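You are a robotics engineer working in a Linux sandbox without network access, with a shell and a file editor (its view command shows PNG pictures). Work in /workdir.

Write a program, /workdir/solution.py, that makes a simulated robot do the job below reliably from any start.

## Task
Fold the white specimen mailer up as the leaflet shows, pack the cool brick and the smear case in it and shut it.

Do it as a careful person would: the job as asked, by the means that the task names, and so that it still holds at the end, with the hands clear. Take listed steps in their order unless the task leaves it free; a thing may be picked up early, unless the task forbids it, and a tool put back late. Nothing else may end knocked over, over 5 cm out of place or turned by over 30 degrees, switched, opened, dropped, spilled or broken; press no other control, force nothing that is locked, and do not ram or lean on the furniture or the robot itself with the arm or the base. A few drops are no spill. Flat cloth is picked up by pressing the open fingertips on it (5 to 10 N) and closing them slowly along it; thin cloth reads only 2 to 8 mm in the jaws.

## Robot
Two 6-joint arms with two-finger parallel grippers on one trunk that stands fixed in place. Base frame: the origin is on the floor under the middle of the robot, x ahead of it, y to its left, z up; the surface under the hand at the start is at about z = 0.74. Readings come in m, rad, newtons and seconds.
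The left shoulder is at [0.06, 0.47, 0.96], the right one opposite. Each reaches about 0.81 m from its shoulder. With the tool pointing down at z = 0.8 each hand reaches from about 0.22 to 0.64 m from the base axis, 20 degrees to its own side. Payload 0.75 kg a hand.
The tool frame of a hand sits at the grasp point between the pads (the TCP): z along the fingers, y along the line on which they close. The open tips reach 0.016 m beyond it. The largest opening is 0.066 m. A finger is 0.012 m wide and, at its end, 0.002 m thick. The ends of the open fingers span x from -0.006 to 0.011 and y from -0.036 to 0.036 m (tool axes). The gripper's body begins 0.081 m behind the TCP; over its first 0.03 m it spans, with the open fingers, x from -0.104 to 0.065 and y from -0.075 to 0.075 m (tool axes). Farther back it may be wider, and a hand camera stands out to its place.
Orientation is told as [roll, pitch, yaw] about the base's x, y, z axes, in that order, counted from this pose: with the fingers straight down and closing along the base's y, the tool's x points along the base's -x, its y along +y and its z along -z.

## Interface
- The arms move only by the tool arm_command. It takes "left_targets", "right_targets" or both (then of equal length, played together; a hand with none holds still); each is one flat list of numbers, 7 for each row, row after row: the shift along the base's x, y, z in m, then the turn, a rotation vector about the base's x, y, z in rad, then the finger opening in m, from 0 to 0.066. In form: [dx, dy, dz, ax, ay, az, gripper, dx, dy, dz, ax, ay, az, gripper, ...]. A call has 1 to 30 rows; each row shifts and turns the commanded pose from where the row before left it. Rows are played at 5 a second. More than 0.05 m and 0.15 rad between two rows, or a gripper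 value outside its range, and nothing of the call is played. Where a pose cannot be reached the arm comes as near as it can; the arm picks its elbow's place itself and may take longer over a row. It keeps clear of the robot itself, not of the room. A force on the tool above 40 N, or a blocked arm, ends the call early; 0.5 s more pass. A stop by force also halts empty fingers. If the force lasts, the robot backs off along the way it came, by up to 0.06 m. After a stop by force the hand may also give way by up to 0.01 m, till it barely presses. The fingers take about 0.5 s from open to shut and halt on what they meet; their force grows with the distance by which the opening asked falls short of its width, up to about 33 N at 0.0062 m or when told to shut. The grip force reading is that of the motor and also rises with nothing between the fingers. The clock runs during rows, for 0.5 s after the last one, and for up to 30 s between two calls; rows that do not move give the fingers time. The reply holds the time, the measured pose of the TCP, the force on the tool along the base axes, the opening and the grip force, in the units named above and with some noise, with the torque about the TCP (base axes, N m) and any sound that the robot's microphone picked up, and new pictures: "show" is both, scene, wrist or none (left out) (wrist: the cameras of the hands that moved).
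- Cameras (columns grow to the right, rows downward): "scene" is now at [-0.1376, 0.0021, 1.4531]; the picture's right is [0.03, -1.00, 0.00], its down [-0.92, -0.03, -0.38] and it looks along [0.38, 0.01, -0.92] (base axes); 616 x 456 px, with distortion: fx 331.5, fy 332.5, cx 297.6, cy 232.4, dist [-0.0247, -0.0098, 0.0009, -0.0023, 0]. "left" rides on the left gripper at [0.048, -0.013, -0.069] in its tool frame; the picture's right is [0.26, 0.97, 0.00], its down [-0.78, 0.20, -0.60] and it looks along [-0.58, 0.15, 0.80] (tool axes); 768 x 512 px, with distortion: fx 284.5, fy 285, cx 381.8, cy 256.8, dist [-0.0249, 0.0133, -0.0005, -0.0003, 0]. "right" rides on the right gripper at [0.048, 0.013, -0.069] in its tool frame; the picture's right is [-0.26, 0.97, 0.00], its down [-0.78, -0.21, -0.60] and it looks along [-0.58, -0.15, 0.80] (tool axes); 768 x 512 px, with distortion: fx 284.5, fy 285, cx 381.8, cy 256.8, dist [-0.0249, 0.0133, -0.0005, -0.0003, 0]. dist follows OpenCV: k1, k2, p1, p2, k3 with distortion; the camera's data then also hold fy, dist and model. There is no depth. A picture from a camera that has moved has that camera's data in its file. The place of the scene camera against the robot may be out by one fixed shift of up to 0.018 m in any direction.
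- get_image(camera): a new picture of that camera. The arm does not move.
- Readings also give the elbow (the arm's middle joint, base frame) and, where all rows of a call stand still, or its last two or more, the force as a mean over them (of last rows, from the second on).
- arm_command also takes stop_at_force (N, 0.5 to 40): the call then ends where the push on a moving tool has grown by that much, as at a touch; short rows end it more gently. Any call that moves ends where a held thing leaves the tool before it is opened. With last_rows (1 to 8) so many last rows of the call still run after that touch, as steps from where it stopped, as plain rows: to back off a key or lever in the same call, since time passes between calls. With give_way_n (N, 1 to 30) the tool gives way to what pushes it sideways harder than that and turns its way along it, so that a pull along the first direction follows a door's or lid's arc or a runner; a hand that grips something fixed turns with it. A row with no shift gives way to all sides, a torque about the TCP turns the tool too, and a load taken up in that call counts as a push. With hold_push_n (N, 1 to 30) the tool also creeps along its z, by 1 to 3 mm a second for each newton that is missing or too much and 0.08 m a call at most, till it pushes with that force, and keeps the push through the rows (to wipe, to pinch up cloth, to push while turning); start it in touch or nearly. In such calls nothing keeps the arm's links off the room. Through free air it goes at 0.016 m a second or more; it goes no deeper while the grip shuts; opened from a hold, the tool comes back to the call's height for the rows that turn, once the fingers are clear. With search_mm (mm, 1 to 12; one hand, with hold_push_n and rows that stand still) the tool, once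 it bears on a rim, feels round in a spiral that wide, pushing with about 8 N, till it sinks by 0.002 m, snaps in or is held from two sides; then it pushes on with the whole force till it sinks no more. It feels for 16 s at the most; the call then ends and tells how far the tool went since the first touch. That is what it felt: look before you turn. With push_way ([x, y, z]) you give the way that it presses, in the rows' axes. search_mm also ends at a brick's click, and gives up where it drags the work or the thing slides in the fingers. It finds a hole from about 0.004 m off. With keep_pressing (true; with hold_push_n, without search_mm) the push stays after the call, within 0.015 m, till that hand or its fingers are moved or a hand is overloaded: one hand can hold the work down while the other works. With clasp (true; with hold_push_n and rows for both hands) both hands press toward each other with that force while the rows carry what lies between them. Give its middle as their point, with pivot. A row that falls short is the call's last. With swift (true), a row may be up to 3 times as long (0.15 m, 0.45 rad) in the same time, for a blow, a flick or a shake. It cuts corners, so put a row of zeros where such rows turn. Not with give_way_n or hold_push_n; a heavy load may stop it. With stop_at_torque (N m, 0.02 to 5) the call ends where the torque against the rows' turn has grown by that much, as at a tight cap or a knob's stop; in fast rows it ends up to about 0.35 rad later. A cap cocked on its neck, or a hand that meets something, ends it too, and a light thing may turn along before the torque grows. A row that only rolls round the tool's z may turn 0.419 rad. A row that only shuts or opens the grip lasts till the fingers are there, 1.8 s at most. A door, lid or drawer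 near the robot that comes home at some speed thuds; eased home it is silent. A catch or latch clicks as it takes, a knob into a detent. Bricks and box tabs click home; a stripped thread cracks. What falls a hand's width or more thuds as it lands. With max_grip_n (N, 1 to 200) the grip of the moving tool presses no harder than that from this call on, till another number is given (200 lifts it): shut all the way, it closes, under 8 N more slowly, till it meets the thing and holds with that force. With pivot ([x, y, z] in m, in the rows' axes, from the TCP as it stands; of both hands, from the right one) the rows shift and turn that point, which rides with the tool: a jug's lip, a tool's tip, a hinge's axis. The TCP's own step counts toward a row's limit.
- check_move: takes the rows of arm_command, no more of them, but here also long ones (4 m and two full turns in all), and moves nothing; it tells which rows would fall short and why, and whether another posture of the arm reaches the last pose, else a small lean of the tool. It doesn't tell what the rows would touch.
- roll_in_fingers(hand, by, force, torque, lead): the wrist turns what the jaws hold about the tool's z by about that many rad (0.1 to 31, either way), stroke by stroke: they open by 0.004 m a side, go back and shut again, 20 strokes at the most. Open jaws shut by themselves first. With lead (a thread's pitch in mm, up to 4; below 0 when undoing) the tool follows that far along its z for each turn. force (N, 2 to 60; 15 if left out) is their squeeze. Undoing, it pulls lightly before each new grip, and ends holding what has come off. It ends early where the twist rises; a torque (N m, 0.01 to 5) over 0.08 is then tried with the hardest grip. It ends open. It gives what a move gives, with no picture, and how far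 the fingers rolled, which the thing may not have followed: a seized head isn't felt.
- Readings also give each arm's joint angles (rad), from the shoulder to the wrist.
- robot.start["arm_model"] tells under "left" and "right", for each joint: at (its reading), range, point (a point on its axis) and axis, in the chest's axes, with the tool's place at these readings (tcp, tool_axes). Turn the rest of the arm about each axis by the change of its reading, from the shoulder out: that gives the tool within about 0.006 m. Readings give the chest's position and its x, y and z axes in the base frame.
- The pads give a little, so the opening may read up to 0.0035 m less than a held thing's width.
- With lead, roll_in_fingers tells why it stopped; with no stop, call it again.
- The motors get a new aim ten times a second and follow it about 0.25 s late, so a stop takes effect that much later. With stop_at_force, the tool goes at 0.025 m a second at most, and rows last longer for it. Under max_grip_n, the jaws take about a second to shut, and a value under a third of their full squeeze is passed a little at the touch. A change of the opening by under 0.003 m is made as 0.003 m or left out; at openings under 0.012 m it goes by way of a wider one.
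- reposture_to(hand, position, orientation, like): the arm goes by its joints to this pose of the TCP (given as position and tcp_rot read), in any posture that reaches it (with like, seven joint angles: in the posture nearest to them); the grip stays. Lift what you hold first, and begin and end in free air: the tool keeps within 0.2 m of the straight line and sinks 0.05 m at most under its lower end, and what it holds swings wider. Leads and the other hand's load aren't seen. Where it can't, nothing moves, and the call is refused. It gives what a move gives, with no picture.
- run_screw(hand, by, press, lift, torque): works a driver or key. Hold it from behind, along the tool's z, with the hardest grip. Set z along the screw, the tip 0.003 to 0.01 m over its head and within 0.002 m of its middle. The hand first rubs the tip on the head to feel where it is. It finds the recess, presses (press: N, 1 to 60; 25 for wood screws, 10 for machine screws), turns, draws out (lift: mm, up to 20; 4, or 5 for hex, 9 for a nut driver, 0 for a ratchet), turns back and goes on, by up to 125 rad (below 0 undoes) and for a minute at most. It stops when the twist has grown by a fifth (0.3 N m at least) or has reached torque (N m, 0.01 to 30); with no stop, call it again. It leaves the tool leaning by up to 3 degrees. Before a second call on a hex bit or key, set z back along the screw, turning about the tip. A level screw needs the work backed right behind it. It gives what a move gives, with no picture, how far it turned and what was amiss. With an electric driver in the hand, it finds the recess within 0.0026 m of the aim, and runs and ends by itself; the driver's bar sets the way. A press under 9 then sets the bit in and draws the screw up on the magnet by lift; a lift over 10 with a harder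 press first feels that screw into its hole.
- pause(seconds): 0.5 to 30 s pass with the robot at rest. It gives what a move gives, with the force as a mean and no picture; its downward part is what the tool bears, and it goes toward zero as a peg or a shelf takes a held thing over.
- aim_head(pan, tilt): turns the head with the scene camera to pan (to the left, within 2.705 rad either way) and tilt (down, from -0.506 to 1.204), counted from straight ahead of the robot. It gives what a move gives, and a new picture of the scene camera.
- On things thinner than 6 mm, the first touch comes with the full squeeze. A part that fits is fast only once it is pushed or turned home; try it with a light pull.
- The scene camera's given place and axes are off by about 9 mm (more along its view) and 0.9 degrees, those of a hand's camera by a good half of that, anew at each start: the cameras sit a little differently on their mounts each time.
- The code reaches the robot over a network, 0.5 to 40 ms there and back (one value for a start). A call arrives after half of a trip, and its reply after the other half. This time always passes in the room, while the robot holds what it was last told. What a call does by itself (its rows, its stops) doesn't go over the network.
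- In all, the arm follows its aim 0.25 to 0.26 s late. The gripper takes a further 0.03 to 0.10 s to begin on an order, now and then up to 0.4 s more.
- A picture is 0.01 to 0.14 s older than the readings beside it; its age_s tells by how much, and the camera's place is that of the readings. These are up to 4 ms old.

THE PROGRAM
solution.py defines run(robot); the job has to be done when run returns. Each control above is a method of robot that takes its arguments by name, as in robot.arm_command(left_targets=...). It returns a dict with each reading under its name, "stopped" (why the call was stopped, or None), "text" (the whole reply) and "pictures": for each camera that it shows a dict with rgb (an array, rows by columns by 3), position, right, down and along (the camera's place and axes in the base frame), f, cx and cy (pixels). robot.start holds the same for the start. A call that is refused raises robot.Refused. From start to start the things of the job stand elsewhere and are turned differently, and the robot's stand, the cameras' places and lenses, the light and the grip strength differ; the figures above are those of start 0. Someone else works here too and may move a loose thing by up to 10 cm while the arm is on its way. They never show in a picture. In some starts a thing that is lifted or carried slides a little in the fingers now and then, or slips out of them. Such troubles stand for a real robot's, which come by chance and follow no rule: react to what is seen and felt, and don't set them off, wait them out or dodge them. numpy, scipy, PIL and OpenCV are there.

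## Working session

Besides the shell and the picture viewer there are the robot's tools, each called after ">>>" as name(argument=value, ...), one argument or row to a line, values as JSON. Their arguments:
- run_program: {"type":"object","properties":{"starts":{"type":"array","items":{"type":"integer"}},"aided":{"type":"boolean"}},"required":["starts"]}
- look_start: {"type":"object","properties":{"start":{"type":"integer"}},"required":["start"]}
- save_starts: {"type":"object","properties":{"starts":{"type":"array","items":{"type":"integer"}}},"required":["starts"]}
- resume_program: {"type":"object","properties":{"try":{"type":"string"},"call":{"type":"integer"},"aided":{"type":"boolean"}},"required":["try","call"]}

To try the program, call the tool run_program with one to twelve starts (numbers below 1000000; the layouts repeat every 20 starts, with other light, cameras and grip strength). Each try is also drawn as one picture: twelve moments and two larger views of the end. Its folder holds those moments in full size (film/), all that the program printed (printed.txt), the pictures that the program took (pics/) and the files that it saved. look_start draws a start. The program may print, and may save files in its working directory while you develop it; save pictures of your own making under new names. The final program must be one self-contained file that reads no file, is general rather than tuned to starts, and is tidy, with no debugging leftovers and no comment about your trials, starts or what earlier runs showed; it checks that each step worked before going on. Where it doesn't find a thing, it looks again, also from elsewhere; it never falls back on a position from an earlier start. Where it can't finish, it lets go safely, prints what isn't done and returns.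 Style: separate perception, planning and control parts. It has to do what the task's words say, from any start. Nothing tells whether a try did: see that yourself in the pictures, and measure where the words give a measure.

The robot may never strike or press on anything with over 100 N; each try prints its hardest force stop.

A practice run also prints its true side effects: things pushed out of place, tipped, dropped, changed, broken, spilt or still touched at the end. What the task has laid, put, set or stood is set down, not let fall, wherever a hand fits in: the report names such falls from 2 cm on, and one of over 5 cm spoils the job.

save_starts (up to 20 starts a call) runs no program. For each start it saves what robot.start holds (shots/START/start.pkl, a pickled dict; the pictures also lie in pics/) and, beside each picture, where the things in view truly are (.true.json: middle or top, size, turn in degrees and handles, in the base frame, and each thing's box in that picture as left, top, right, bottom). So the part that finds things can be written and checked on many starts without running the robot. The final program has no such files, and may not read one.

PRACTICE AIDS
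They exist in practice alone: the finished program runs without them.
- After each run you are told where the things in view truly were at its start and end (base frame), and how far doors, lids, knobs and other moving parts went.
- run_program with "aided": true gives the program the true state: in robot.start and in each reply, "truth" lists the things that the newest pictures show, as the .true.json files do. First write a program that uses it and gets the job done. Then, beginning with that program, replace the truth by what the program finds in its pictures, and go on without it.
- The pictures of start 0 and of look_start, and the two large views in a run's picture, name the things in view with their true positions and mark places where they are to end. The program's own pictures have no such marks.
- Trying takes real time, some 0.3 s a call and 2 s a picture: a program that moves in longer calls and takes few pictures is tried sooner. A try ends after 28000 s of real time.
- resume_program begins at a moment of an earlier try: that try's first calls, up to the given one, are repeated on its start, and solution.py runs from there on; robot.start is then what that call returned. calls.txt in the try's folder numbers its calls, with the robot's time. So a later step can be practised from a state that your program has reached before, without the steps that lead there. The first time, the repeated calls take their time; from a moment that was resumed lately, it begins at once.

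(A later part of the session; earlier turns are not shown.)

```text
@397 lift left flap: z 0.2, z -0.3, #415 397 2 -1° LO=4 LI=1;
@415 raise left wall: z 0.4, #433 388 -1 -4° LO=50 LI=11;
@433 latch left wall: #445 404 6 1°; z 0.0, squared 90/100/23 F17, half 89/98/59 F5, gripped 90/73/97 F-3, <469 click, click> #476 404 1 -0° front=89 back=90 lid=-34 LO=89 LI=95;
@476 latch left wall AGAIN: z -3.6, #489 404 2 -0° front=89 back=90 lid=-34 LO=89 LI=83;
@489 pack cool brick: #491 3mm 0°; #497 404 1 -0°; z 0.7, #505 3mm 0°; #509 405 2 -0° front=89 back=88 lid=-24;
@509 pack smear case: #511 5mm 1°; #517 405 2 -0°; z -0.0, #525 2mm 0°; #529 405 2 -0° front=89 back=88 lid=-24;
@529 fold tuck flap: #541 392 1 -1°;Setback while trying to fold the tuck flap: the right hand does not hold the card
 #557 392 7 2° lid=-23 tuck=-18;
@557 fold tuck flap AGAIN:Setback while trying to fold the tuck flap: the right hand does not hold the card
 #573 390 7 2° lid=-37 tuck=-14;
@573 fold tuck flap AGAIN: #595 391 7 2° lid=-34 tuck=66;
@595 fold right wing in: #622 392 5 2° lid=-33 RW=90;
@622 fold left wing in: #649 393 8 2° lid=-32 LW=91;
@649 shut lid: z -0.5, #672 393 8 2° front=89 back=92 lid=91 tuck=86;
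DONE

start 208: the program ran to its end; ended at 1538 s after 657 calls; force stops 0; side effects: none; picture: runs/094_start208/film.png
truly, at the start (base frame, m): white specimen mailer middle [0.27, -0.028, 0.741], turned -74.0 degrees; cool brick middle [0.23, 0.35, 0.748], turned -82.0 degrees; white specimen mailer inside top [0.274, -0.026, 0.743], turned -74.0 degrees; smear case middle [0.459, -0.21, 0.748], turned -139.0 degrees; white specimen mailer right outer wall middle [0.305, -0.15, 0.741], turned to -0.0 degrees (shut 90.0, open 0.0); white specimen mailer right wall top middle [0.314, -0.181, 0.741], turned to 0.0 degrees (shut 90.0, open 0.0); white specimen mailer right inner wall middle [0.323, -0.212, 0.741], turned to 0.0 degrees (shut 90.0, open 0.0); white specimen mailer right back ear middle [0.384, -0.119, 0.741], turned to 0.0 degrees (shut 90.0, open 0.0); white specimen mailer left back ear middle [0.317, 0.111, 0.741], turned to 0.0 degrees (shut 90.0, open 0.0); white specimen mailer right front ear middle [0.222, -0.166, 0.741], turned to -0.0 degrees (shut 90.0, open 0.0); white specimen mailer left lid wing middle [0.403, 0.124, 0.741], turned to 0.0 degrees (shut 90.0, open 0.0); white specimen mailer left wall top middle [0.225, 0.126, 0.741], turned to 0.0 degrees (shut 90.0, open 0.0); white specimen mailer left inner wall middle [0.217, 0.157, 0.741], turned to 0.0 degrees (shut 90.0, open 0.0); white specimen mailer left outer wall middle [0.234, 0.095, 0.741], turned to -0.0 degrees (shut 90.0, open 0.0); white specimen mailer back wall middle [0.352, -0.004, 0.741], turned to -0.0 degrees (shut 90.0, open 0.0); white specimen mailer right lid wing middle [0.463, -0.085, 0.741], turned to 0.0 degrees (shut 90.0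, open 0.0)
truly, at the end (base frame, m): white specimen mailer middle [0.396, -0.012, 0.741], turned -92.0 degrees; white specimen mailer inside top [0.4, -0.012, 0.743], turned -92.0 degrees; white specimen mailer right wall top middle [0.393, -0.107, 0.8], turned to 90.1 degrees (shut 90.0, open 0.0); white specimen mailer left wall top middle [0.399, 0.083, 0.799], turned to 92.0 degrees (shut 90.0, open 0.0); white specimen mailer right outer wall middle [0.393, -0.111, 0.771], turned to 89.5 degrees (shut 90.0, open 0.0); white specimen mailer right inner wall middle [0.393, -0.103, 0.771], turned to 89.2 degrees (shut 90.0, open 0.0); white specimen mailer right lid wing middle [0.393, -0.098, 0.776], turned to 92.3 degrees (shut 90.0, open 0.0); white specimen mailer left front ear middle [0.367, 0.084, 0.77], turned to 89.5 degrees (shut 90.0, open 0.0); white specimen mailer left outer wall middle [0.399, 0.086, 0.771], turned to 89.5 degrees (shut 90.0, open 0.0); white specimen mailer left inner wall middle [0.399, 0.079, 0.771], turned to 87.3 degrees (shut 90.0, open 0.0); white specimen mailer left lid wing middle [0.399, 0.074, 0.776], turned to 92.9 degrees (shut 90.0, open 0.0)
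truly, parts that move: white specimen mailer right outer wall turns from 90 (shut) to 0 (open) degrees: -0 at the start, -0 to 90.5 on the way, 89.5 at the end; white specimen mailer right wall top turns from 90 (shut) to 0 (open) degrees: 0 at the start, 0 to 98.4 on the way, 90.1 at the end; white specimen mailer right inner wall turns from 90 (shut) to 0 (open) degrees: 0 at the start, 0 to 110.9 on the way, 89.2 at the end; white specimen mailer right back ear turns from 90 (shut) to 0 (open) degrees: 0 at the start, -78.7 to 156.2 on the way, 89.5 at the end; white specimen mailer left back ear turns from 90 (shut) to 0 (open) degrees: 0 at the start, -78.7 to 155.9 on the way, 89.5 at the end; white specimen mailer right front ear turns from 90 (shut) to 0 (open) degrees: -0 at the start, -26.8 to 151.7 on the way, 89.5 at the end; white specimen mailer left lid wing turns from 90 (shut) to 0 (open) degrees: 0 at the start, 0 to 158.1 on the way, 92.9 at the end; white specimen mailer left wall top turns from 90 (shut) to 0 (open) degrees: 0 at the start, -0.4 to 98.9 on the way, 92 at the end

@0 find mailer: 15 strains max 0.8
@51 find cool brick:
@52 find smear case:
@53 set cool brick aside: #55 2mm 0°; z -0.5, #63 5mm 0°; z -2.3, #75 1mm 0°;
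@75 set smear case aside: #77 4mm 1°; z -0.8, #88 3mm 1°;
@88 crease back wall: z -0.5 -0.2, #101 302 15 -14°; z -0.7, #107 302 15 -14° back=0 lid=-0; z 0.4, #118 300 18 -15° back=5 lid=-1 c0.84; #135 300 17 -15° back=36 lid=2;
@135 crease front wall: z -0.7 -0.3, #148 404 1 -1°; z -0.8, #170 404 3 -3° front=33 back=36 lid=2;
@170 fold back wall up: z -0.5, #199 396 3 -5° front=34 back=78 lid=-6 c0.84;
@199 fold back wall up AGAIN: z -1.0 -0.2, #211 405 0 -0° c0.84; z -0.7, #240 402 0 -1° front=33 back=93 lid=-37 c0.84;
@240 fold front wall up: z -0.5, #259 405 0 -0° front=87 back=93 lid=-36 LFE=-11 LBE=-45 RFE=-11 RBE=-45;
@259 fold left ears in: z -0.1, #281 405 1 -1° front=80 back=85 lid=-36 LFE=87 LBE=92;
@281 fold right ears in: z -0.6, #303 405 0 -1° front=80 back=86 lid=-36 RFE=89 RBE=92;
@303 stand walls upright: z -0.7, #323 405 1 -0° front=88 back=91 lid=-28;
@323 lift right flap: z -0.6, z 0.4, #341 402 4 1° RO=-1 RI=11 c0.85;
@341 raise right wall: z -0.8, #359 402 5 2° RO=49 RI=14 c0.81;
@359 latch right wall: z -0.5, <369 rslip> squared 89/98/34 F14, half 89/98/58 F5, gripped 90/69/105 F0, <384 click, click> #391 401 11 3° front=88 back=91 lid=-33 RO=90 RI=103;
@391 latch right wall AGAIN: z -3.0, #404 401 10 3° front=88 back=91 lid=-33 RO=90 RI=103;
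@404 lift left flap: z 0.3, z 0.1, #422 396 9 0° LO=-1 LI=7;
@422 raise left wall: z -0.0, #440 391 7 -2° LO=49 LI=12;
@440 latch left wall: #452 405 1 1°; z 0.1, squared 89/98/32 F19, half 89/98/58 F2, gripped 90/72/108 F-1, <476 click, click> #483 407 -7 -0° front=89 back=91 lid=-35 LO=89 LI=92;
@483 latch left wall AGAIN: z -3.5, #496 407 -7 -0° front=89 back=91 lid=-35 LO=89 LI=99;
@496 pack cool brick: #498 2mm 0°; #504 407 -7 -0°; z -0.5, #512 3mm 0°; #516 406 -6 0° front=89 back=91 lid=-35;
@516 pack smear case: #518 1mm 1°; #524 406 -6 0°; z 0.6, #532 4mm 0°; #536 406 -6 0° front=89 back=91 lid=-35;
@536 fold tuck flap: #548 392 -3 -1°; #570 392 -6 -1° lid=-33 tuck=64;
@570 fold right wing in: <586 rslip> <588 rslip> #599 393 -9 -2° lid=-34 RW=91;
@599 fold left wing in: #626 393 -7 -2° lid=-37 LW=92;
@626 shut lid: z -0.8, #655 393 -8 -2° front=88 back=92 lid=92 tuck=86;
DONE

start 210: the program ran to its end; ended at 1471 s after 631 calls; force stops 0; side effects: none; picture: runs/094_start210/film.png
truly, at the start (base frame, m): white specimen mailer middle [0.331, -0.074, 0.741], turned -68.0 degrees; cool brick middle [0.456, 0.178, 0.748], turned -4.0 degrees; white specimen mailer inside top [0.335, -0.073, 0.743], turned -68.0 degrees; smear case middle [0.233, -0.435, 0.748], turned -73.0 degrees; white specimen mailer right inner wall middle [0.403, -0.252, 0.741], turned to 0.0 degrees (shut 90.0, open 0.0); white specimen mailer right wall top middle [0.391, -0.222, 0.741], turned to 0.0 degrees (shut 90.0, open 0.0); white specimen mailer left back ear middle [0.364, 0.069, 0.741], turned to 0.0 degrees (shut 90.0, open 0.0); white specimen mailer right outer wall middle [0.379, -0.192, 0.741], turned to -0.0 degrees (shut 90.0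, open 0.0); white specimen mailer left outer wall middle [0.283, 0.044, 0.741], turned to -0.0 degrees (shut 90.0, open 0.0); white specimen mailer left wall top middle [0.271, 0.074, 0.741], turned to 0.0 degrees (shut 90.0, open 0.0); white specimen mailer left inner wall middle [0.259, 0.104, 0.741], turned to 0.0 degrees (shut 90.0, open 0.0); white specimen mailer right front ear middle [0.298, -0.217, 0.741], turned to -0.0 degrees (shut 90.0, open 0.0); white specimen mailer left lid wing middle [0.448, 0.09, 0.741], turned to 0.0 degrees (shut 90.0, open 0.0); white specimen mailer right back ear middle [0.454, -0.154, 0.741], turned to 0.0 degrees (shut 90.0, open 0.0); white specimen mailer back wall middle [0.41, -0.042, 0.741], turned to -0.0 degrees (shut 90.0, open 0.0); white specimen mailer left front ear middle [0.208, 0.006, 0.741], turned to -0.0 degrees (shut 90.0, open 0.0)
truly, at the end (base frame, m): white specimen mailer middle [0.397, 0.0, 0.741], turned -89.0 degrees; white specimen mailer left wall top middle [0.396, 0.096, 0.799], turned to 92.7 degrees (shut 90.0, open 0.0); white specimen mailer right wall top middle [0.398, -0.095, 0.799], turned to 91.0 degrees (shut 90.0, open 0.0); white specimen mailer left front ear middle [0.364, 0.095, 0.77], turned to 89.5 degrees (shut 90.0, open 0.0); white specimen mailer left outer wall middle [0.396, 0.099, 0.771], turned to 89.5 degrees (shut 90.0, open 0.0); white specimen mailer right outer wall middle [0.399, -0.098, 0.771], turned to 89.5 degrees (shut 90.0, open 0.0); white specimen mailer left inner wall middle [0.396, 0.092, 0.771], turned to 86.6 degrees (shut 90.0, open 0.0); white specimen mailer right inner wall middle [0.398, -0.091, 0.771], turned to 88.3 degrees (shut 90.0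, open 0.0); white specimen mailer left lid wing middle [0.396, 0.086, 0.776], turned to 92.6 degrees (shut 90.0, open 0.0); white specimen mailer right lid wing middle [0.399, -0.085, 0.776], turned to 93.3 degrees (shut 90.0, open 0.0)
truly, parts that move: white specimen mailer right inner wall turns from 90 (shut) to 0 (open) degrees: 0 at the start, 0 to 109.8 on the way, 88.3 at the end; white specimen mailer right wall top turns from 90 (shut) to 0 (open) degrees: 0 at the start, 0 to 98.7 on the way, 91 at the end; white specimen mailer left back ear turns from 90 (shut) to 0 (open) degrees: 0 at the start, -52.6 to 151.3 on the way, 89.5 at the end; white specimen mailer right outer wall turns from 90 (shut) to 0 (open) degrees: -0 at the start, -0 to 90.5 on the way, 89.5 at the end; white specimen mailer left outer wall turns from 90 (shut) to 0 (open) degrees: -0 at the start, -2.3 to 90.4 on the way, 89.5 at the end; white specimen mailer left wall top turns from 90 (shut) to 0 (open) degrees: 0 at the start, -0.4 to 100.4 on the way, 92.7 at the end; white specimen mailer left inner wall turns from 90 (shut) to 0 (open) degrees: 0 at the start, 0 to 100.8 on the way, 86.6 at the end; white specimen mailer right front ear turns from 90 (shut) to 0 (open) degrees: -0 at the start, -27.7 to 152.5 on the way, 89.5 at the end

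@0 find mailer: 15 strains max 1.0
@51 find cool brick:
@52 find smear case:
@59 set cool brick aside: #61 3mm 0°; z -3.7, #75 0mm 2°;
@75 crease back wall: z -0.3 -0.9, #87 308 8 -11°; z -0.2 -0.6, #99 307 18 -15°; z 0.1, #105 307 18 -15° back=-0 lid=0; z -0.3, #116 306 20 -16° back=0 lid=0; z -0.1, #127 305 21 -16° back=13 lid=-1; #144 304 21 -15° back=37 lid=2;
@144 crease front wall: z -0.3 -0.7, #157 405 3 -2°; z -0.1, #179 405 4 -2° front=34 back=37 lid=2;
@179 fold back wall up: z -0.6, #206 399 3 -4° front=34 back=85 lid=-28;
@206 fold front wall up: z -0.4 -0.8, #218 404 2 -0°; z -0.4, #237 406 2 -0° front=87 back=84 lid=-29 LFE=-11 LBE=-24 RFE=-11 RBE=-24;
@237 fold left ears in: z -0.3, #259 405 1 -0° front=80 back=77 lid=-30 LFE=88 LBE=89;
@259 fold right ears in: z -0.1, #281 405 2 -0° front=81 back=77 lid=-30 RFE=90 RBE=90;
@281 stand walls upright: z -0.3, #301 405 1 -0° front=88 back=86 lid=-28;
@301 lift right flap: z -0.1, z 0.1, #319 404 2 1° RO=-1 RI=12 c0.83;
@319 raise right wall: z -0.1, #337 404 2 1° RO=50 RI=13 c0.82;
@337 latch right wall: z 0.0, squared 90/98/31 F17, half 89/98/59 F3, gripped 90/72/100 F0, <361 click, click> #368 408 7 2° front=87 back=87 lid=-29 RO=90 RI=99;
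@368 latch right wall AGAIN: z -3.6, #381 409 7 2° front=88 back=88 lid=-29 RO=90 RI=103;
@381 lift left flap: z -0.3, z 0.5, #399 407 7 1° LO=5 LI=2;
@399 raise left wall: z -0.0, #417 403 6 -1° LO=50 LI=11;
@417 latch left wall: z -0.1, squared 90/100/26 F16, half 89/98/58 F4, <435 click, click> gripped 90/81/99 F0, #448 405 -2 -2° front=89 back=90 lid=-31 LO=89 LI=92;
@448 latch left wall AGAIN: z -3.3, #461 405 -2 -2° front=89 back=90 lid=-31 LO=89 LI=100;
@461 pack cool brick: #463 1mm 0°; #469 405 -2 -2°; z 0.9, #478 2mm 2°; #482 405 -1 -2° front=89 back=90 lid=-33;
@482 pack smear case: #484 33mm 84°; #486 3mm 0°; z -1.5, #495 4mm 0°; #501 405 -1 -2°; z 1.7, #510 5mm 0°; #514 405 -2 -2° front=89 back=90 lid=-33;
@514 fold tuck flap: #526 393 1 0°; #548 394 1 0° lid=-30 tuck=64;
@548 fold right wing in: #575 395 -1 1° lid=-31 RW=92;
@575 fold left wing in: #602 397 0 1° lid=-32 LW=92;
@602 shut lid: z -1.0, #629 397 0 1° front=89 back=92 lid=91 tuck=86;
DONE

start 213: the program ran to its end; ended at 1521 s after 649 calls; force stops 0; side effects: none; picture: runs/094_start213/film.png
truly, at the start (base frame, m): white specimen mailer middle [0.358, 0.034, 0.741], turned -66.0 degrees; cool brick middle [0.367, 0.351, 0.748], turned 105.0 degrees; white specimen mailer inside top [0.361, 0.036, 0.743], turned -66.0 degrees; smear case middle [0.52, -0.235, 0.748], turned 52.0 degrees; white specimen mailer right front ear middle [0.329, -0.11, 0.741], turned to -0.0 degrees (shut 90.0, open 0.0); white specimen mailer right outer wall middle [0.409, -0.083, 0.741], turned to -0.0 degrees (shut 90.0, open 0.0); white specimen mailer right wall top middle [0.422, -0.112, 0.741], turned to 0.0 degrees (shut 90.0, open 0.0); white specimen mailer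 left back ear middle [0.386, 0.178, 0.741], turned to 0.0 degrees (shut 90.0, open 0.0); white specimen mailer right inner wall middle [0.435, -0.141, 0.741], turned to 0.0 degrees (shut 90.0, open 0.0); white specimen mailer left wall top middle [0.293, 0.18, 0.741], turned to 0.0 degrees (shut 90.0, open 0.0); white specimen mailer front wall middle [0.28, 0.0, 0.741], turned to 0.0 degrees (shut 90.0, open 0.0); white specimen mailer left outer wall middle [0.306, 0.151, 0.741], turned to -0.0 degrees (shut 90.0, open 0.0); white specimen mailer left inner wall middle [0.28, 0.209, 0.741], turned to 0.0 degrees (shut 90.0, open 0.0); white specimen mailer left lid wing middle [0.47, 0.202, 0.741], turned to 0.0 degrees (shut 90.0, open 0.0); white specimen mailer right back ear middle [0.483, -0.042, 0.741], turned to 0.0 degrees (shut 90.0, open 0.0); white specimen mailer back wall middle [0.436, 0.069, 0.741], turned to -0.0 degrees (shut 90.0, open 0.0)
truly, at the end (base frame, m): white specimen mailer middle [0.393, -0.002, 0.741], turned -92.0 degrees; white specimen mailer left wall top middle [0.395, 0.094, 0.799], turned to 92.8 degrees (shut 90.0, open 0.0); white specimen mailer right wall top middle [0.39, -0.097, 0.799], turned to 91.4 degrees (shut 90.0, open 0.0); white specimen mailer left front ear middle [0.363, 0.094, 0.769], turned to 89.5 degrees (shut 90.0, open 0.0); white specimen mailer left outer wall middle [0.395, 0.097, 0.771], turned to 89.5 degrees (shut 90.0, open 0.0); white specimen mailer right outer wall middle [0.39, -0.1, 0.771], turned to 89.5 degrees (shut 90.0, open 0.0); white specimen mailer left inner wall middle [0.395, 0.09, 0.771], turned to 86.5 degrees (shut 90.0, open 0.0); white specimen mailer right inner wall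 middle [0.39, -0.093, 0.771], turned to 87.9 degrees (shut 90.0, open 0.0); white specimen mailer left lid wing middle [0.395, 0.085, 0.776], turned to 91.3 degrees (shut 90.0, open 0.0); white specimen mailer right lid wing middle [0.391, -0.088, 0.776], turned to 92.9 degrees (shut 90.0, open 0.0)
truly, parts that move: white specimen mailer right front ear turns from 90 (shut) to 0 (open) degrees: -0 at the start, -27.4 to 152.4 on the way, 89.5 at the end; white specimen mailer right outer wall turns from 90 (shut) to 0 (open) degrees: -0 at the start, -0 to 90.5 on the way, 89.5 at the end; white specimen mailer right wall top turns from 90 (shut) to 0 (open) degrees: 0 at the start, 0 to 98.7 on the way, 91.4 at the end; white specimen mailer left back ear turns from 90 (shut) to 0 (open) degrees: 0 at the start, -65.2 to 152 on the way, 89.5 at the end; white specimen mailer right inner wall turns from 90 (shut) to 0 (open) degrees: 0 at the start, 0 to 109.8 on the way, 87.9 at the end; white specimen mailer left wall top turns from 90 (shut) to 0 (open) degrees: 0 at the start, -0.4 to 100.3 on the way, 92.8 at the end; white specimen mailer front wall turns from 90 (shut) to 0 (open) degrees: 0 at the start, 0 to 148.2 on the way, 89.3 at the end; white specimen mailer left outer wall turns from 90 (shut) to 0 (open) degrees: -0 at the start, -3.2 to 90.5 on the way, 89.5 at the end

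@0 find mailer: 14 strains max 0.7
@51 find cool brick:
@52 find smear case:
@53 set cool brick aside: #55 3mm 2°; z -1.3, #67 1mm 2°;
@67 set smear case aside: #69 3mm 8°;Setback while trying to set the smear case aside: the smear case is not in the jaws

@73 set smear case aside AGAIN: #78 2mm 0°; z -3.2, #90 2mm 0°;
@90 crease back wall: z -0.3 -0.2, #104 320 17 -8°; z -0.3 -0.3, #116 312 16 -12°; z 0.2, #122 312 16 -12° back=-0 lid=0; z 0.3, #133 311 17 -12° back=0 lid=0; z 0.0, #144 310 18 -13° back=4 lid=-1; z -0.1, #155 309 18 -13° back=17 lid=-0; #172 309 18 -12° back=38 lid=2;
@172 crease front wall: z -0.3 -0.4, #184 402 2 -2°; z -0.2, #206 401 4 -2° front=35 back=37 lid=3;
@206 fold back wall up: z 0.1, #235 393 3 -5° front=35 back=87 lid=-29 c0.80;
@235 fold front wall up: z -0.1 -0.6, #247 404 1 -2° c0.80; z -0.2, #266 405 1 -1° front=87 back=86 lid=-31 LFE=-12 LBE=-31 RFE=-12 RBE=-31;
@266 fold left ears in: z -0.1, #288 405 1 -1° front=81 back=81 lid=-31 LFE=88 LBE=89;
@288 fold right ears in: z -0.0, #310 404 0 -2° front=81 back=79 lid=-31 RFE=90 RBE=91;
@310 stand walls upright: z -0.2, #330 404 1 -2° front=88 back=88 lid=-28;
@330 lift right flap: z 0.1, z -0.3, #348 403 1 -1° RO=-2 RI=12 c0.84;
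@348 raise right wall: z 0.0, #366 403 1 -1° RO=50 RI=13 c0.82;
@366 latch right wall: z -0.1, squared 90/99/30 F16, half 89/98/60 F2, <383 rslip> gripped 90/70/110 F0, <391 click, click> #398 406 7 0° front=87 back=88 lid=-31 RO=90 RI=100;
@398 latch right wall AGAIN: z -3.0, #411 405 6 0° front=88 back=88 lid=-31 RO=90 RI=103;
@411 lift left flap: z -0.1, z 0.6, #429 401 3 -2° LO=4 LI=2;
@429 raise left wall: z -0.0, #447 398 3 -3° LO=50 LI=11;
@447 latch left wall: z -0.1, squared 90/99/31 F16, <460 lslip> <461 lslip> half 89/98/60 F4, gripped 90/71/103 F0, <472 click, click> #479 401 -1 -3° front=89 back=90 lid=-33 LO=89 LI=97;
@479 latch left wall AGAIN: z -3.1, #493 401 -1 -3° front=89 back=90 lid=-33 LO=89 LI=100;
@493 pack cool brick: #495 0mm 0°; #501 401 -1 -3°; z -0.7, #510 2mm 1°; #514 401 -1 -3° front=89 back=90 lid=-34;
@514 pack smear case: #516 1mm 0°; #522 401 0 -3°; z 1.4, #531 5mm 1°; #535 401 -1 -3° front=89 back=90 lid=-33;
@535 fold tuck flap: #556 402 -1 -2° lid=-30 tuck=63;
@556 fold right wing in: #568 393 0 -1°; #595 392 -2 -2° lid=-31 RW=92;
@595 fold left wing in: #622 392 0 -1° lid=-33 LW=90;
@622 shut lid: z -0.9, #647 392 1 -1° front=89 back=92 lid=91 tuck=86;
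DONE

start 215: the program ran to its end; ended at 1487 s after 637 calls; force stops 0; side effects: none; picture: runs/094_start215/film.png
truly, at the start (base frame, m): white specimen mailer middle [0.341, -0.029, 0.741], turned -115.0 degrees; cool brick middle [0.514, 0.294, 0.748], turned -173.0 degrees; white specimen mailer inside top [0.344, -0.031, 0.743], turned -115.0 degrees; smear case middle [0.393, -0.318, 0.748], turned 136.0 degrees; white specimen mailer left front ear middle [0.316, 0.115, 0.741], turned to -0.0 degrees (shut 90.0, open 0.0); white specimen mailer left wall top middle [0.409, 0.115, 0.741], turned to 0.0 degrees (shut 90.0, open 0.0); white specimen mailer left outer wall middle [0.395, 0.086, 0.741], turned to -0.0 degrees (shut 90.0, open 0.0); white specimen mailer left inner wall middle [0.423, 0.144, 0.741], turned to 0.0 degrees (shut 90.0, open 0.0); white specimen mailer right outer wall middle [0.286, -0.144, 0.741], turned to -0.0 degrees (shut 90.0, open 0.0); white specimen mailer right front ear middle [0.213, -0.101, 0.741], turned to -0.0 degrees (shut 90.0, open 0.0); white specimen mailer right wall top middle [0.272, -0.174, 0.741], turned to 0.0 degrees (shut 90.0, open 0.0); white specimen mailer right inner wall middle [0.258, -0.202, 0.741], turned to 0.0 degrees (shut 90.0, open 0.0); white specimen mailer front wall middle [0.264, 0.007, 0.741], turned to 0.0 degrees (shut 90.0, open 0.0); white specimen mailer right back ear middle [0.365, -0.174, 0.741], turned to 0.0 degrees (shut 90.0, open 0.0); white specimen mailer left back ear middle [0.468, 0.043, 0.741], turned to 0.0 degrees (shut 90.0, open 0.0); white specimen mailer back wall middle [0.418, -0.066, 0.741], turned to -0.0 degrees (shut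 90.0, open 0.0)
truly, at the end (base frame, m): white specimen mailer middle [0.396, 0.0, 0.741], turned -90.0 degrees; white specimen mailer left wall top middle [0.396, 0.095, 0.799], turned to 91.6 degrees (shut 90.0, open 0.0); white specimen mailer right wall top middle [0.396, -0.095, 0.8], turned to 89.8 degrees (shut 90.0, open 0.0); white specimen mailer left front ear middle [0.364, 0.095, 0.77], turned to 89.5 degrees (shut 90.0, open 0.0); white specimen mailer left outer wall middle [0.396, 0.098, 0.771], turned to 89.5 degrees (shut 90.0, open 0.0); white specimen mailer right outer wall middle [0.396, -0.099, 0.771], turned to 89.5 degrees (shut 90.0, open 0.0); white specimen mailer left inner wall middle [0.396, 0.091, 0.771], turned to 87.7 degrees (shut 90.0, open 0.0); white specimen mailer left lid wing middle [0.397, 0.086, 0.776], turned to 92.1 degrees (shut 90.0, open 0.0); white specimen mailer right inner wall middle [0.396, -0.092, 0.771], turned to 89.5 degrees (shut 90.0, open 0.0); white specimen mailer right lid wing middle [0.396, -0.086, 0.776], turned to 92.9 degrees (shut 90.0, open 0.0)
truly, parts that move: white specimen mailer left front ear turns from 90 (shut) to 0 (open) degrees: -0 at the start, -27 to 152.6 on the way, 89.5 at the end; white specimen mailer left wall top turns from 90 (shut) to 0 (open) degrees: 0 at the start, -0.4 to 99.5 on the way, 91.6 at the end; white specimen mailer left outer wall turns from 90 (shut) to 0 (open) degrees: -0 at the start, -3.1 to 90.5 on the way, 89.5 at the end; white specimen mailer left inner wall turns from 90 (shut) to 0 (open) degrees: 0 at the start, 0 to 106.8 on the way, 87.7 at the end; white specimen mailer right outer wall turns from 90 (shut) to 0 (open) degrees: -0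 at the start, -0 to 90.6 on the way, 89.5 at the end; white specimen mailer right front ear turns from 90 (shut) to 0 (open) degrees: -0 at the start, -27 to 152.7 on the way, 89.5 at the end; white specimen mailer right wall top turns from 90 (shut) to 0 (open) degrees: 0 at the start, 0 to 97.9 on the way, 89.8 at the end; white specimen mailer right inner wall turns from 90 (shut) to 0 (open) degrees: 0 at the start, 0 to 109.9 on the way, 89.5 at the end

@0 find mailer: 15 strains max 0.7
@51 find cool brick:
@52 find smear case:
@53 set cool brick aside: #55 3mm 2°; z 0.1, #66 3mm 1°;
@66 set smear case aside: #68 4mm 2°; z -0.4, #79 3mm 0°;
@79 crease back wall: z -1.1 -0.7, #93 310 18 -16°; z -0.8, #99 310 18 -16° back=0 lid=-0; z 0.6, #110 309 19 -16° back=0 lid=-0; z 0.7, #121 308 20 -17° back=4 lid=-0; z 0.6, #132 307 21 -17° back=16 lid=-0 c0.82; #149 308 20 -16° back=37 lid=1 c0.81;
@149 crease front wall: z -0.9 -0.5, #161 403 3 -2°; z -0.8, #183 404 5 -3° front=34 back=36 lid=3;
@183 fold back wall up: z -1.4, #211 396 3 -6° front=34 back=84 lid=-27;
@211 fold front wall up: z -1.1 -0.5, #224 404 2 -0°; z -1.2, #244 406 1 0° front=87 back=84 lid=-29 LFE=-11 LBE=-23 RFE=-11 RBE=-23;
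@244 fold left ears in: z -0.2, #267 406 1 0° front=84 back=77 lid=-29 LFE=89 LBE=89;
@267 fold right ears in: z -1.0, #290 407 1 0° front=78 back=76 lid=-30 RFE=89 RBE=87;
@290 stand walls upright: z -1.4, #311 407 0 0° front=88 back=86 lid=-28;
@311 lift right flap: z -0.9, z 0.5, #329 404 2 1° RO=-1 RI=12;
@329 raise right wall: z -0.9, #347 403 2 2° RO=49 RI=15 c0.81;
@347 latch right wall: z -0.8, squared 89/96/37 F17, <360 rslip> <361 rslip> half 89/98/57 F4, gripped 90/72/101 F-0, <372 click, click> #379 403 6 2° front=87 back=88 lid=-30 RO=90 RI=103;
@379 latch right wall AGAIN: z -3.0, #392 403 7 2° front=88 back=88 lid=-30 RO=90 RI=103;
@392 lift left flap: z -0.1, z -0.6, #410 395 2 -1° LO=3 LI=2;
@410 raise left wall: z -0.4, #428 388 1 -4° LO=50 LI=11;
@428 latch left wall: #440 406 1 -0°; z -0.2, squared 90/99/31 F16, <454 lslip> half 89/98/59 F3, gripped 90/72/100 F-1, <465 click, click> #472 407 -4 -1° front=89 back=90 lid=-32 LO=89 LI=99;
@472 latch left wall AGAIN: z -3.9, #485 407 -4 -1° front=89 back=90 lid=-33 LO=89 LI=96;
@485 pack cool brick: #487 0mm 0°; #493 407 -4 -1°; z 0.5, #501 0mm 1°; #505 407 -4 -1° front=89 back=90 lid=-33;
@505 pack smear case: #507 1mm 0°; #513 407 -3 -1°; z -0.3, #521 1mm 1°; #525 407 -4 -1° front=89 back=90 lid=-33;
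@525 fold tuck flap: #537 394 2 0°; #558 396 0 0° lid=-30 tuck=64;
@558 fold right wing in: #585 395 -1 -0° lid=-32 RW=91;
@585 fold left wing in: #612 395 2 0° lid=-33 LW=90;
@612 shut lid: z -0.9, #635 396 2 0° front=88 back=92 lid=92 tuck=86;
DONE

start 216: the program ran to its end; ended at 1420 s after 606 calls; force stops 0; side effects: none; picture: runs/094_start216/film.png
truly, at the start (base frame, m): white specimen mailer middle [0.357, -0.165, 0.741], turned -99.0 degrees; cool brick middle [0.434, 0.214, 0.748], turned -1.0 degrees; white specimen mailer inside top [0.361, -0.166, 0.743], turned -99.0 degrees; smear case middle [0.419, -0.454, 0.748], turned 26.0 degrees; white specimen mailer left front ear middle [0.292, -0.034, 0.741], turned to -0.0 degrees (shut 90.0, open 0.0); white specimen mailer left wall top middle [0.381, -0.007, 0.741], turned to 0.0 degrees (shut 90.0, open 0.0); white specimen mailer left outer wall middle [0.376, -0.039, 0.741], turned to -0.0 degrees (shut 90.0, open 0.0); white specimen mailer left inner wall middle [0.386, 0.024, 0.741], turned to 0.0 degrees (shut 90.0, open 0.0); white specimen mailer front wall middle [0.273, -0.153, 0.741], turned to 0.0 degrees (shut 90.0, open 0.0); white specimen mailer left back ear middle [0.458, -0.06, 0.741], turned to 0.0 degrees (shut 90.0, open 0.0); white specimen mailer right inner wall middle [0.329, -0.355, 0.741], turned to 0.0 degrees (shut 90.0, open 0.0); white specimen mailer right wall top middle [0.333, -0.324, 0.741], turned to 0.0 degrees (shut 90.0, open 0.0); white specimen mailer right outer wall middle [0.338, -0.292, 0.741], turned to -0.0 degrees (shut 90.0, open 0.0); white specimen mailer right back ear middle [0.422, -0.297, 0.741], turned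 to 0.0 degrees (shut 90.0, open 0.0); white specimen mailer right front ear middle [0.256, -0.271, 0.741], turned to -0.0 degrees (shut 90.0, open 0.0); white specimen mailer back wall middle [0.442, -0.178, 0.741], turned to -0.0 degrees (shut 90.0, open 0.0)
truly, at the end (base frame, m): white specimen mailer middle [0.398, -0.003, 0.741], turned -90.0 degrees; white specimen mailer right wall top middle [0.397, -0.098, 0.799], turned to 91.6 degrees (shut 90.0, open 0.0); white specimen mailer left wall top middle [0.398, 0.092, 0.799], turned to 92.7 degrees (shut 90.0, open 0.0); white specimen mailer right front ear middle [0.365, -0.098, 0.77], turned to 89.5 degrees (shut 90.0, open 0.0); white specimen mailer left front ear middle [0.366, 0.092, 0.77], turned to 89.5 degrees (shut 90.0, open 0.0); white specimen mailer right outer wall middle [0.397, -0.102, 0.771], turned to 89.5 degrees (shut 90.0, open 0.0); white specimen mailer left outer wall middle [0.398, 0.095, 0.771], turned to 89.5 degrees (shut 90.0, open 0.0); white specimen mailer right inner wall middle [0.397, -0.094, 0.771], turned to 87.7 degrees (shut 90.0, open 0.0); white specimen mailer left inner wall middle [0.398, 0.088, 0.771], turned to 86.6 degrees (shut 90.0, open 0.0); white specimen mailer left lid wing middle [0.398, 0.084, 0.776], turned to 88.9 degrees (shut 90.0, open 0.0); white specimen mailer right lid wing middle [0.398, -0.089, 0.776], turned to 93.1 degrees (shut 90.0, open 0.0)
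truly, parts that move: white specimen mailer left front ear turns from 90 (shut) to 0 (open) degrees: -0 at the start, -27.8 to 151.9 on the way, 89.5 at the end; white specimen mailer left wall top turns from 90 (shut) to 0 (open) degrees: 0 at the start, -0.4 to 99.3 on the way, 92.7 at the end; white specimen mailer left outer wall turns from 90 (shut) to 0 (open) degrees: -0 at the start, -2.6 to 90.5 on the way, 89.5 at the end; white specimen mailer left inner wall turns from 90 (shut) to 0 (open) degrees: 0 at the start, 0 to 109.1 on the way, 86.6 at the end; white specimen mailer front wall turns from 90 (shut) to 0 (open) degrees: 0 at the start, 0 to 147.9 on the way, 89.1 at the end; white specimen mailer left back ear turns from 90 (shut) to 0 (open) degrees: 0 at the start, -50.2 to 153.5 on the way, 89.5 at the end; white specimen mailer right inner wall turns from 90 (shut) to 0 (open) degrees: 0 at the start, -0.1 to 110 on the way, 87.7 at the end; white specimen mailer right wall top turns from 90 (shut) to 0 (open) degrees: 0 at the start, 0 to 98.2 on the way, 91.6 at the end

@0 find mailer: 13 strains max 0.7
@51 find cool brick:
@52 find smear case:
@53 set cool brick aside: #55 3mm 2°; z 0.0, #67 3mm 1°;
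@67 crease back wall: z -0.0 -0.1, #80 312 10 -14°; z -0.1 0.2, #92 308 17 -14°; z 0.1, #98 308 18 -14° back=-0 lid=0; z 0.8, #109 306 19 -15° back=5 lid=-2; #126 306 20 -15° back=36 lid=2;
@126 crease front wall: z -0.2 -0.0, #138 404 2 -1°; z -0.0, #160 403 5 -2° front=33 back=36 lid=2;
@160 fold back wall up: z -0.3, #187 395 4 -4° front=34 back=84 lid=-28;
@187 fold front wall up: z -0.3 -0.0, #199 406 1 -1°; z -0.4, #218 408 1 -0° front=88 back=84 lid=-29 LFE=-13 LBE=-23 RFE=-13 RBE=-23;
@218 fold left ears in: z 0.2, #241 408 1 -0° front=80 back=79 lid=-29 LFE=89 LBE=90;
@241 fold right ears in: z -0.3, #263 408 1 -0° front=81 back=78 lid=-30 RFE=89 RBE=91;
@263 stand walls upright: z -0.2, #283 408 0 -0° front=89 back=86 lid=-28;
@283 lift right flap: z -0.1, z 0.7, #301 408 0 0° RO=-2 RI=12;
@301 raise right wall: z -0.0, #319 406 1 1° RO=49 RI=14 c0.83;
@319 latch right wall: z 0.1, squared 89/97/36 F17, <332 rslip> half 89/98/59 F4, <336 rslip> <337 rslip> gripped 90/70/110 F0, <345 click, click> #352 410 7 2° front=87 back=88 lid=-31 RO=90 RI=103;
@352 latch right wall AGAIN: z -2.8, #365 410 7 2° front=88 back=88 lid=-31 RO=90 RI=103;
@365 lift left flap: z 0.0, z 0.6, #383 401 3 -1° LO=-1 LI=6;
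@383 raise left wall: z 0.0, #401 394 1 -4° LO=50 LI=12;
@401 latch left wall: z 0.3, squared 89/99/25 F18, half 90/99/58 F3, gripped 90/74/106 F0, <425 click, click> #432 394 -2 -5° front=89 back=89 lid=-31 LO=89 LI=99;
@432 latch left wall AGAIN: z -3.0, #446 394 -2 -5° front=89 back=90 lid=-31 LO=89 LI=95;
@446 pack cool brick: #448 3mm 3°; #454 393 -2 -5°; z -0.9, #463 5mm 3°; #467 394 -1 -5° front=89 back=90 lid=-34;
@467 pack smear case: #469 8mm 10°; #475 394 -1 -5°; z -0.8, #484 1mm 2°; #488 394 -1 -5° front=89 back=90 lid=-33;
@488 fold tuck flap: #500 390 1 -1°; #522 392 0 -0° lid=-35 tuck=66;
@522 fold right wing in: #549 393 -2 0° lid=-34 RW=92;
@549 fold left wing in: #576 392 0 0° lid=-34 LW=87;
@576 shut lid: z -0.2, <588 lslip> <589 lslip> #604 393 0 1° front=89 back=92 lid=91 tuck=86;
DONE

start 212: the program ran to its end; ended at 1427 s after 616 calls; force stops 0; side effects: none; picture: runs/094_start212/film.png
truly, at the start (base frame, m): white specimen mailer middle [0.336, 0.004, 0.741], turned -88.0 degrees; cool brick middle [0.305, 0.377, 0.748], turned -115.0 degrees; white specimen mailer inside top [0.34, 0.004, 0.743], turned -88.0 degrees; smear case middle [0.434, -0.285, 0.748], turned 118.0 degrees; white specimen mailer left inner wall middle [0.328, 0.196, 0.741], turned to 0.0 degrees (shut 90.0, open 0.0); white specimen mailer left wall top middle [0.329, 0.164, 0.741], turned to 0.0 degrees (shut 90.0, open 0.0); white specimen mailer left outer wall middle [0.331, 0.131, 0.741], turned to -0.0 degrees (shut 90.0, open 0.0); white specimen mailer left back ear middle [0.415, 0.127, 0.741], turned to 0.0 degrees (shut 90.0, open 0.0); white specimen mailer left front ear middle [0.247, 0.12, 0.741], turned to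 -0.0 degrees (shut 90.0, open 0.0); white specimen mailer left lid wing middle [0.502, 0.119, 0.741], turned to 0.0 degrees (shut 90.0, open 0.0); white specimen mailer right front ear middle [0.257, -0.119, 0.741], turned to -0.0 degrees (shut 90.0, open 0.0); white specimen mailer right outer wall middle [0.341, -0.123, 0.741], turned to -0.0 degrees (shut 90.0, open 0.0); white specimen mailer back wall middle [0.421, 0.008, 0.741], turned to -0.0 degrees (shut 90.0, open 0.0); white specimen mailer front wall middle [0.251, 0.001, 0.741], turned to 0.0 degrees (shut 90.0, open 0.0); white specimen mailer right wall top middle [0.342, -0.156, 0.741], turned to 0.0 degrees (shut 90.0, open 0.0); white specimen mailer right inner wall middle [0.344, -0.187, 0.741], turned to 0.0 degrees (shut 90.0, open 0.0)
truly, at the end (base frame, m): white specimen mailer middle [0.393, -0.002, 0.741], turned -92.0 degrees; white specimen mailer right wall top middle [0.389, -0.097, 0.799], turned to 90.6 degrees (shut 90.0, open 0.0); white specimen mailer left wall top middle [0.396, 0.093, 0.799], turned to 91.5 degrees (shut 90.0, open 0.0); white specimen mailer left front ear middle [0.364, 0.094, 0.77], turned to 89.5 degrees (shut 90.0, open 0.0); white specimen mailer right outer wall middle [0.389, -0.1, 0.771], turned to 89.5 degrees (shut 90.0, open 0.0); white specimen mailer left outer wall middle [0.396, 0.097, 0.771], turned to 89.5 degrees (shut 90.0, open 0.0); white specimen mailer right inner wall middle [0.389, -0.093, 0.771], turned to 88.7 degrees (shut 90.0, open 0.0); white specimen mailer right lid wing middle [0.39, -0.089, 0.776], turned to 90.2 degrees (shut 90.0, open 0.0); white specimen mailer left inner wall middle [0.396, 0.089, 0.771], turned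 to 87.8 degrees (shut 90.0, open 0.0); white specimen mailer left lid wing middle [0.396, 0.084, 0.776], turned to 93.2 degrees (shut 90.0, open 0.0)
truly, parts that move: white specimen mailer left inner wall turns from 90 (shut) to 0 (open) degrees: 0 at the start, 0 to 106.7 on the way, 87.8 at the end; white specimen mailer left wall top turns from 90 (shut) to 0 (open) degrees: 0 at the start, -0.4 to 99.7 on the way, 91.5 at the end; white specimen mailer left outer wall turns from 90 (shut) to 0 (open) degrees: -0 at the start, -1.7 to 90.5 on the way, 89.5 at the end; white specimen mailer left back ear turns from 90 (shut) to 0 (open) degrees: 0 at the start, -55.7 to 154.2 on the way, 89.5 at the end; white specimen mailer left front ear turns from 90 (shut) to 0 (open) degrees: -0 at the start, -27.8 to 152.6 on the way, 89.5 at the end; white specimen mailer left lid wing turns from 90 (shut) to 0 (open) degrees: 0 at the start, 0 to 158.8 on the way, 93.2 at the end; white specimen mailer right front ear turns from 90 (shut) to 0 (open) degrees: -0 at the start, -27.8 to 153.1 on the way, 89.6 at the end; white specimen mailer right outer wall turns from 90 (shut) to 0 (open) degrees: -0 at the start, -0 to 90.5 on the way, 89.5 at the end

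@0 find mailer: 15 strains max 0.8
@52 find cool brick:
@53 find smear case:
@54 set smear case aside: #56 3mm 0°; z -3.3, #68 5mm 0°;
@68 crease back wall: z -0.2 -0.7, #80 313 19 -13°; z 0.3, #86 313 19 -13° back=-0 lid=-0; z 0.1, #97 312 20 -14° back=5 lid=-1; z 0.6, #108 310 22 -15° back=20 lid=1; #125 310 21 -15° back=37 lid=1;
@125 crease front wall: z -0.3 -0.7, #137 404 2 -2°; z 0.1, #159 402 2 -3° front=35 back=36 lid=2;
@159 fold back wall up: z -0.1, #186 394 1 -5° front=36 back=86 lid=-29 c0.84;
@186 fold front wall up: z -0.2 -0.7, #198 404 1 -1° c0.82; z -0.1, #217 406 1 -0° front=88 back=86 lid=-30 LFE=-12 LBE=-29 RFE=-13 RBE=-28;
@217 fold left ears in: z -0.3, #240 406 1 -0° front=79 back=79 lid=-31 LFE=89 LBE=91;
@240 fold right ears in: z 0.3, #262 406 1 -0° front=82 back=81 lid=-31 RFE=90 RBE=89;
@262 stand walls upright: z -0.1, #282 406 1 -0° front=89 back=87 lid=-29;
@282 lift right flap: z 0.4, z 0.1, #300 404 2 1° RO=-1 RI=12;
@300 raise right wall: z 0.3, #318 404 1 1° RO=48 RI=15 c0.80;
@318 latch right wall: z 0.4, squared 89/98/33 F17, <331 rslip> half 89/98/57 F3, gripped 90/70/110 F0, <342 click, click> #349 403 5 1° front=87 back=88 lid=-31 RO=90 RI=99;
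@349 latch right wall AGAIN: z -3.1, #362 403 5 1° front=88 back=88 lid=-32 RO=90 RI=98;
@362 lift left flap: z -0.2, z 0.4, #380 395 2 -2° LO=2 LI=2;
@380 raise left wall: z -0.2, #398 389 0 -4° LO=50 LI=12;
@398 latch left wall: #410 404 1 -0°; z -0.2, squared 90/100/26 F16, <423 lslip> <424 lslip> half 90/99/59 F4, <429 lslip> gripped 90/74/107 F-1, <436 click, click> #443 405 -4 -1° front=89 back=90 lid=-33 LO=89 LI=101;
@443 latch left wall AGAIN: z -2.7, #456 405 -3 -1° front=89 back=90 lid=-32 LO=89 LI=94;
@456 pack cool brick: #458 3mm 2°; #464 404 -4 -1°; z 0.9, #472 2mm 1°; #476 404 -3 -1° front=89 back=90 lid=-33;
@476 pack smear case: #478 2mm 4°; #484 404 -3 -1°; z 0.0, #492 2mm 4°; #496 404 -3 -1° front=89 back=90 lid=-33;
@496 fold tuck flap: #508 394 1 -1°; #530 395 0 -1° lid=-31 tuck=64;
@530 fold right wing in: #557 394 -4 -2° lid=-35 RW=89;
@557 fold left wing in: <574 lslip> #585 395 -3 -2° lid=-34 LW=91;
@585 shut lid: z -1.0, #614 395 -3 -2° front=88 back=92 lid=91 tuck=86;
DONE
```

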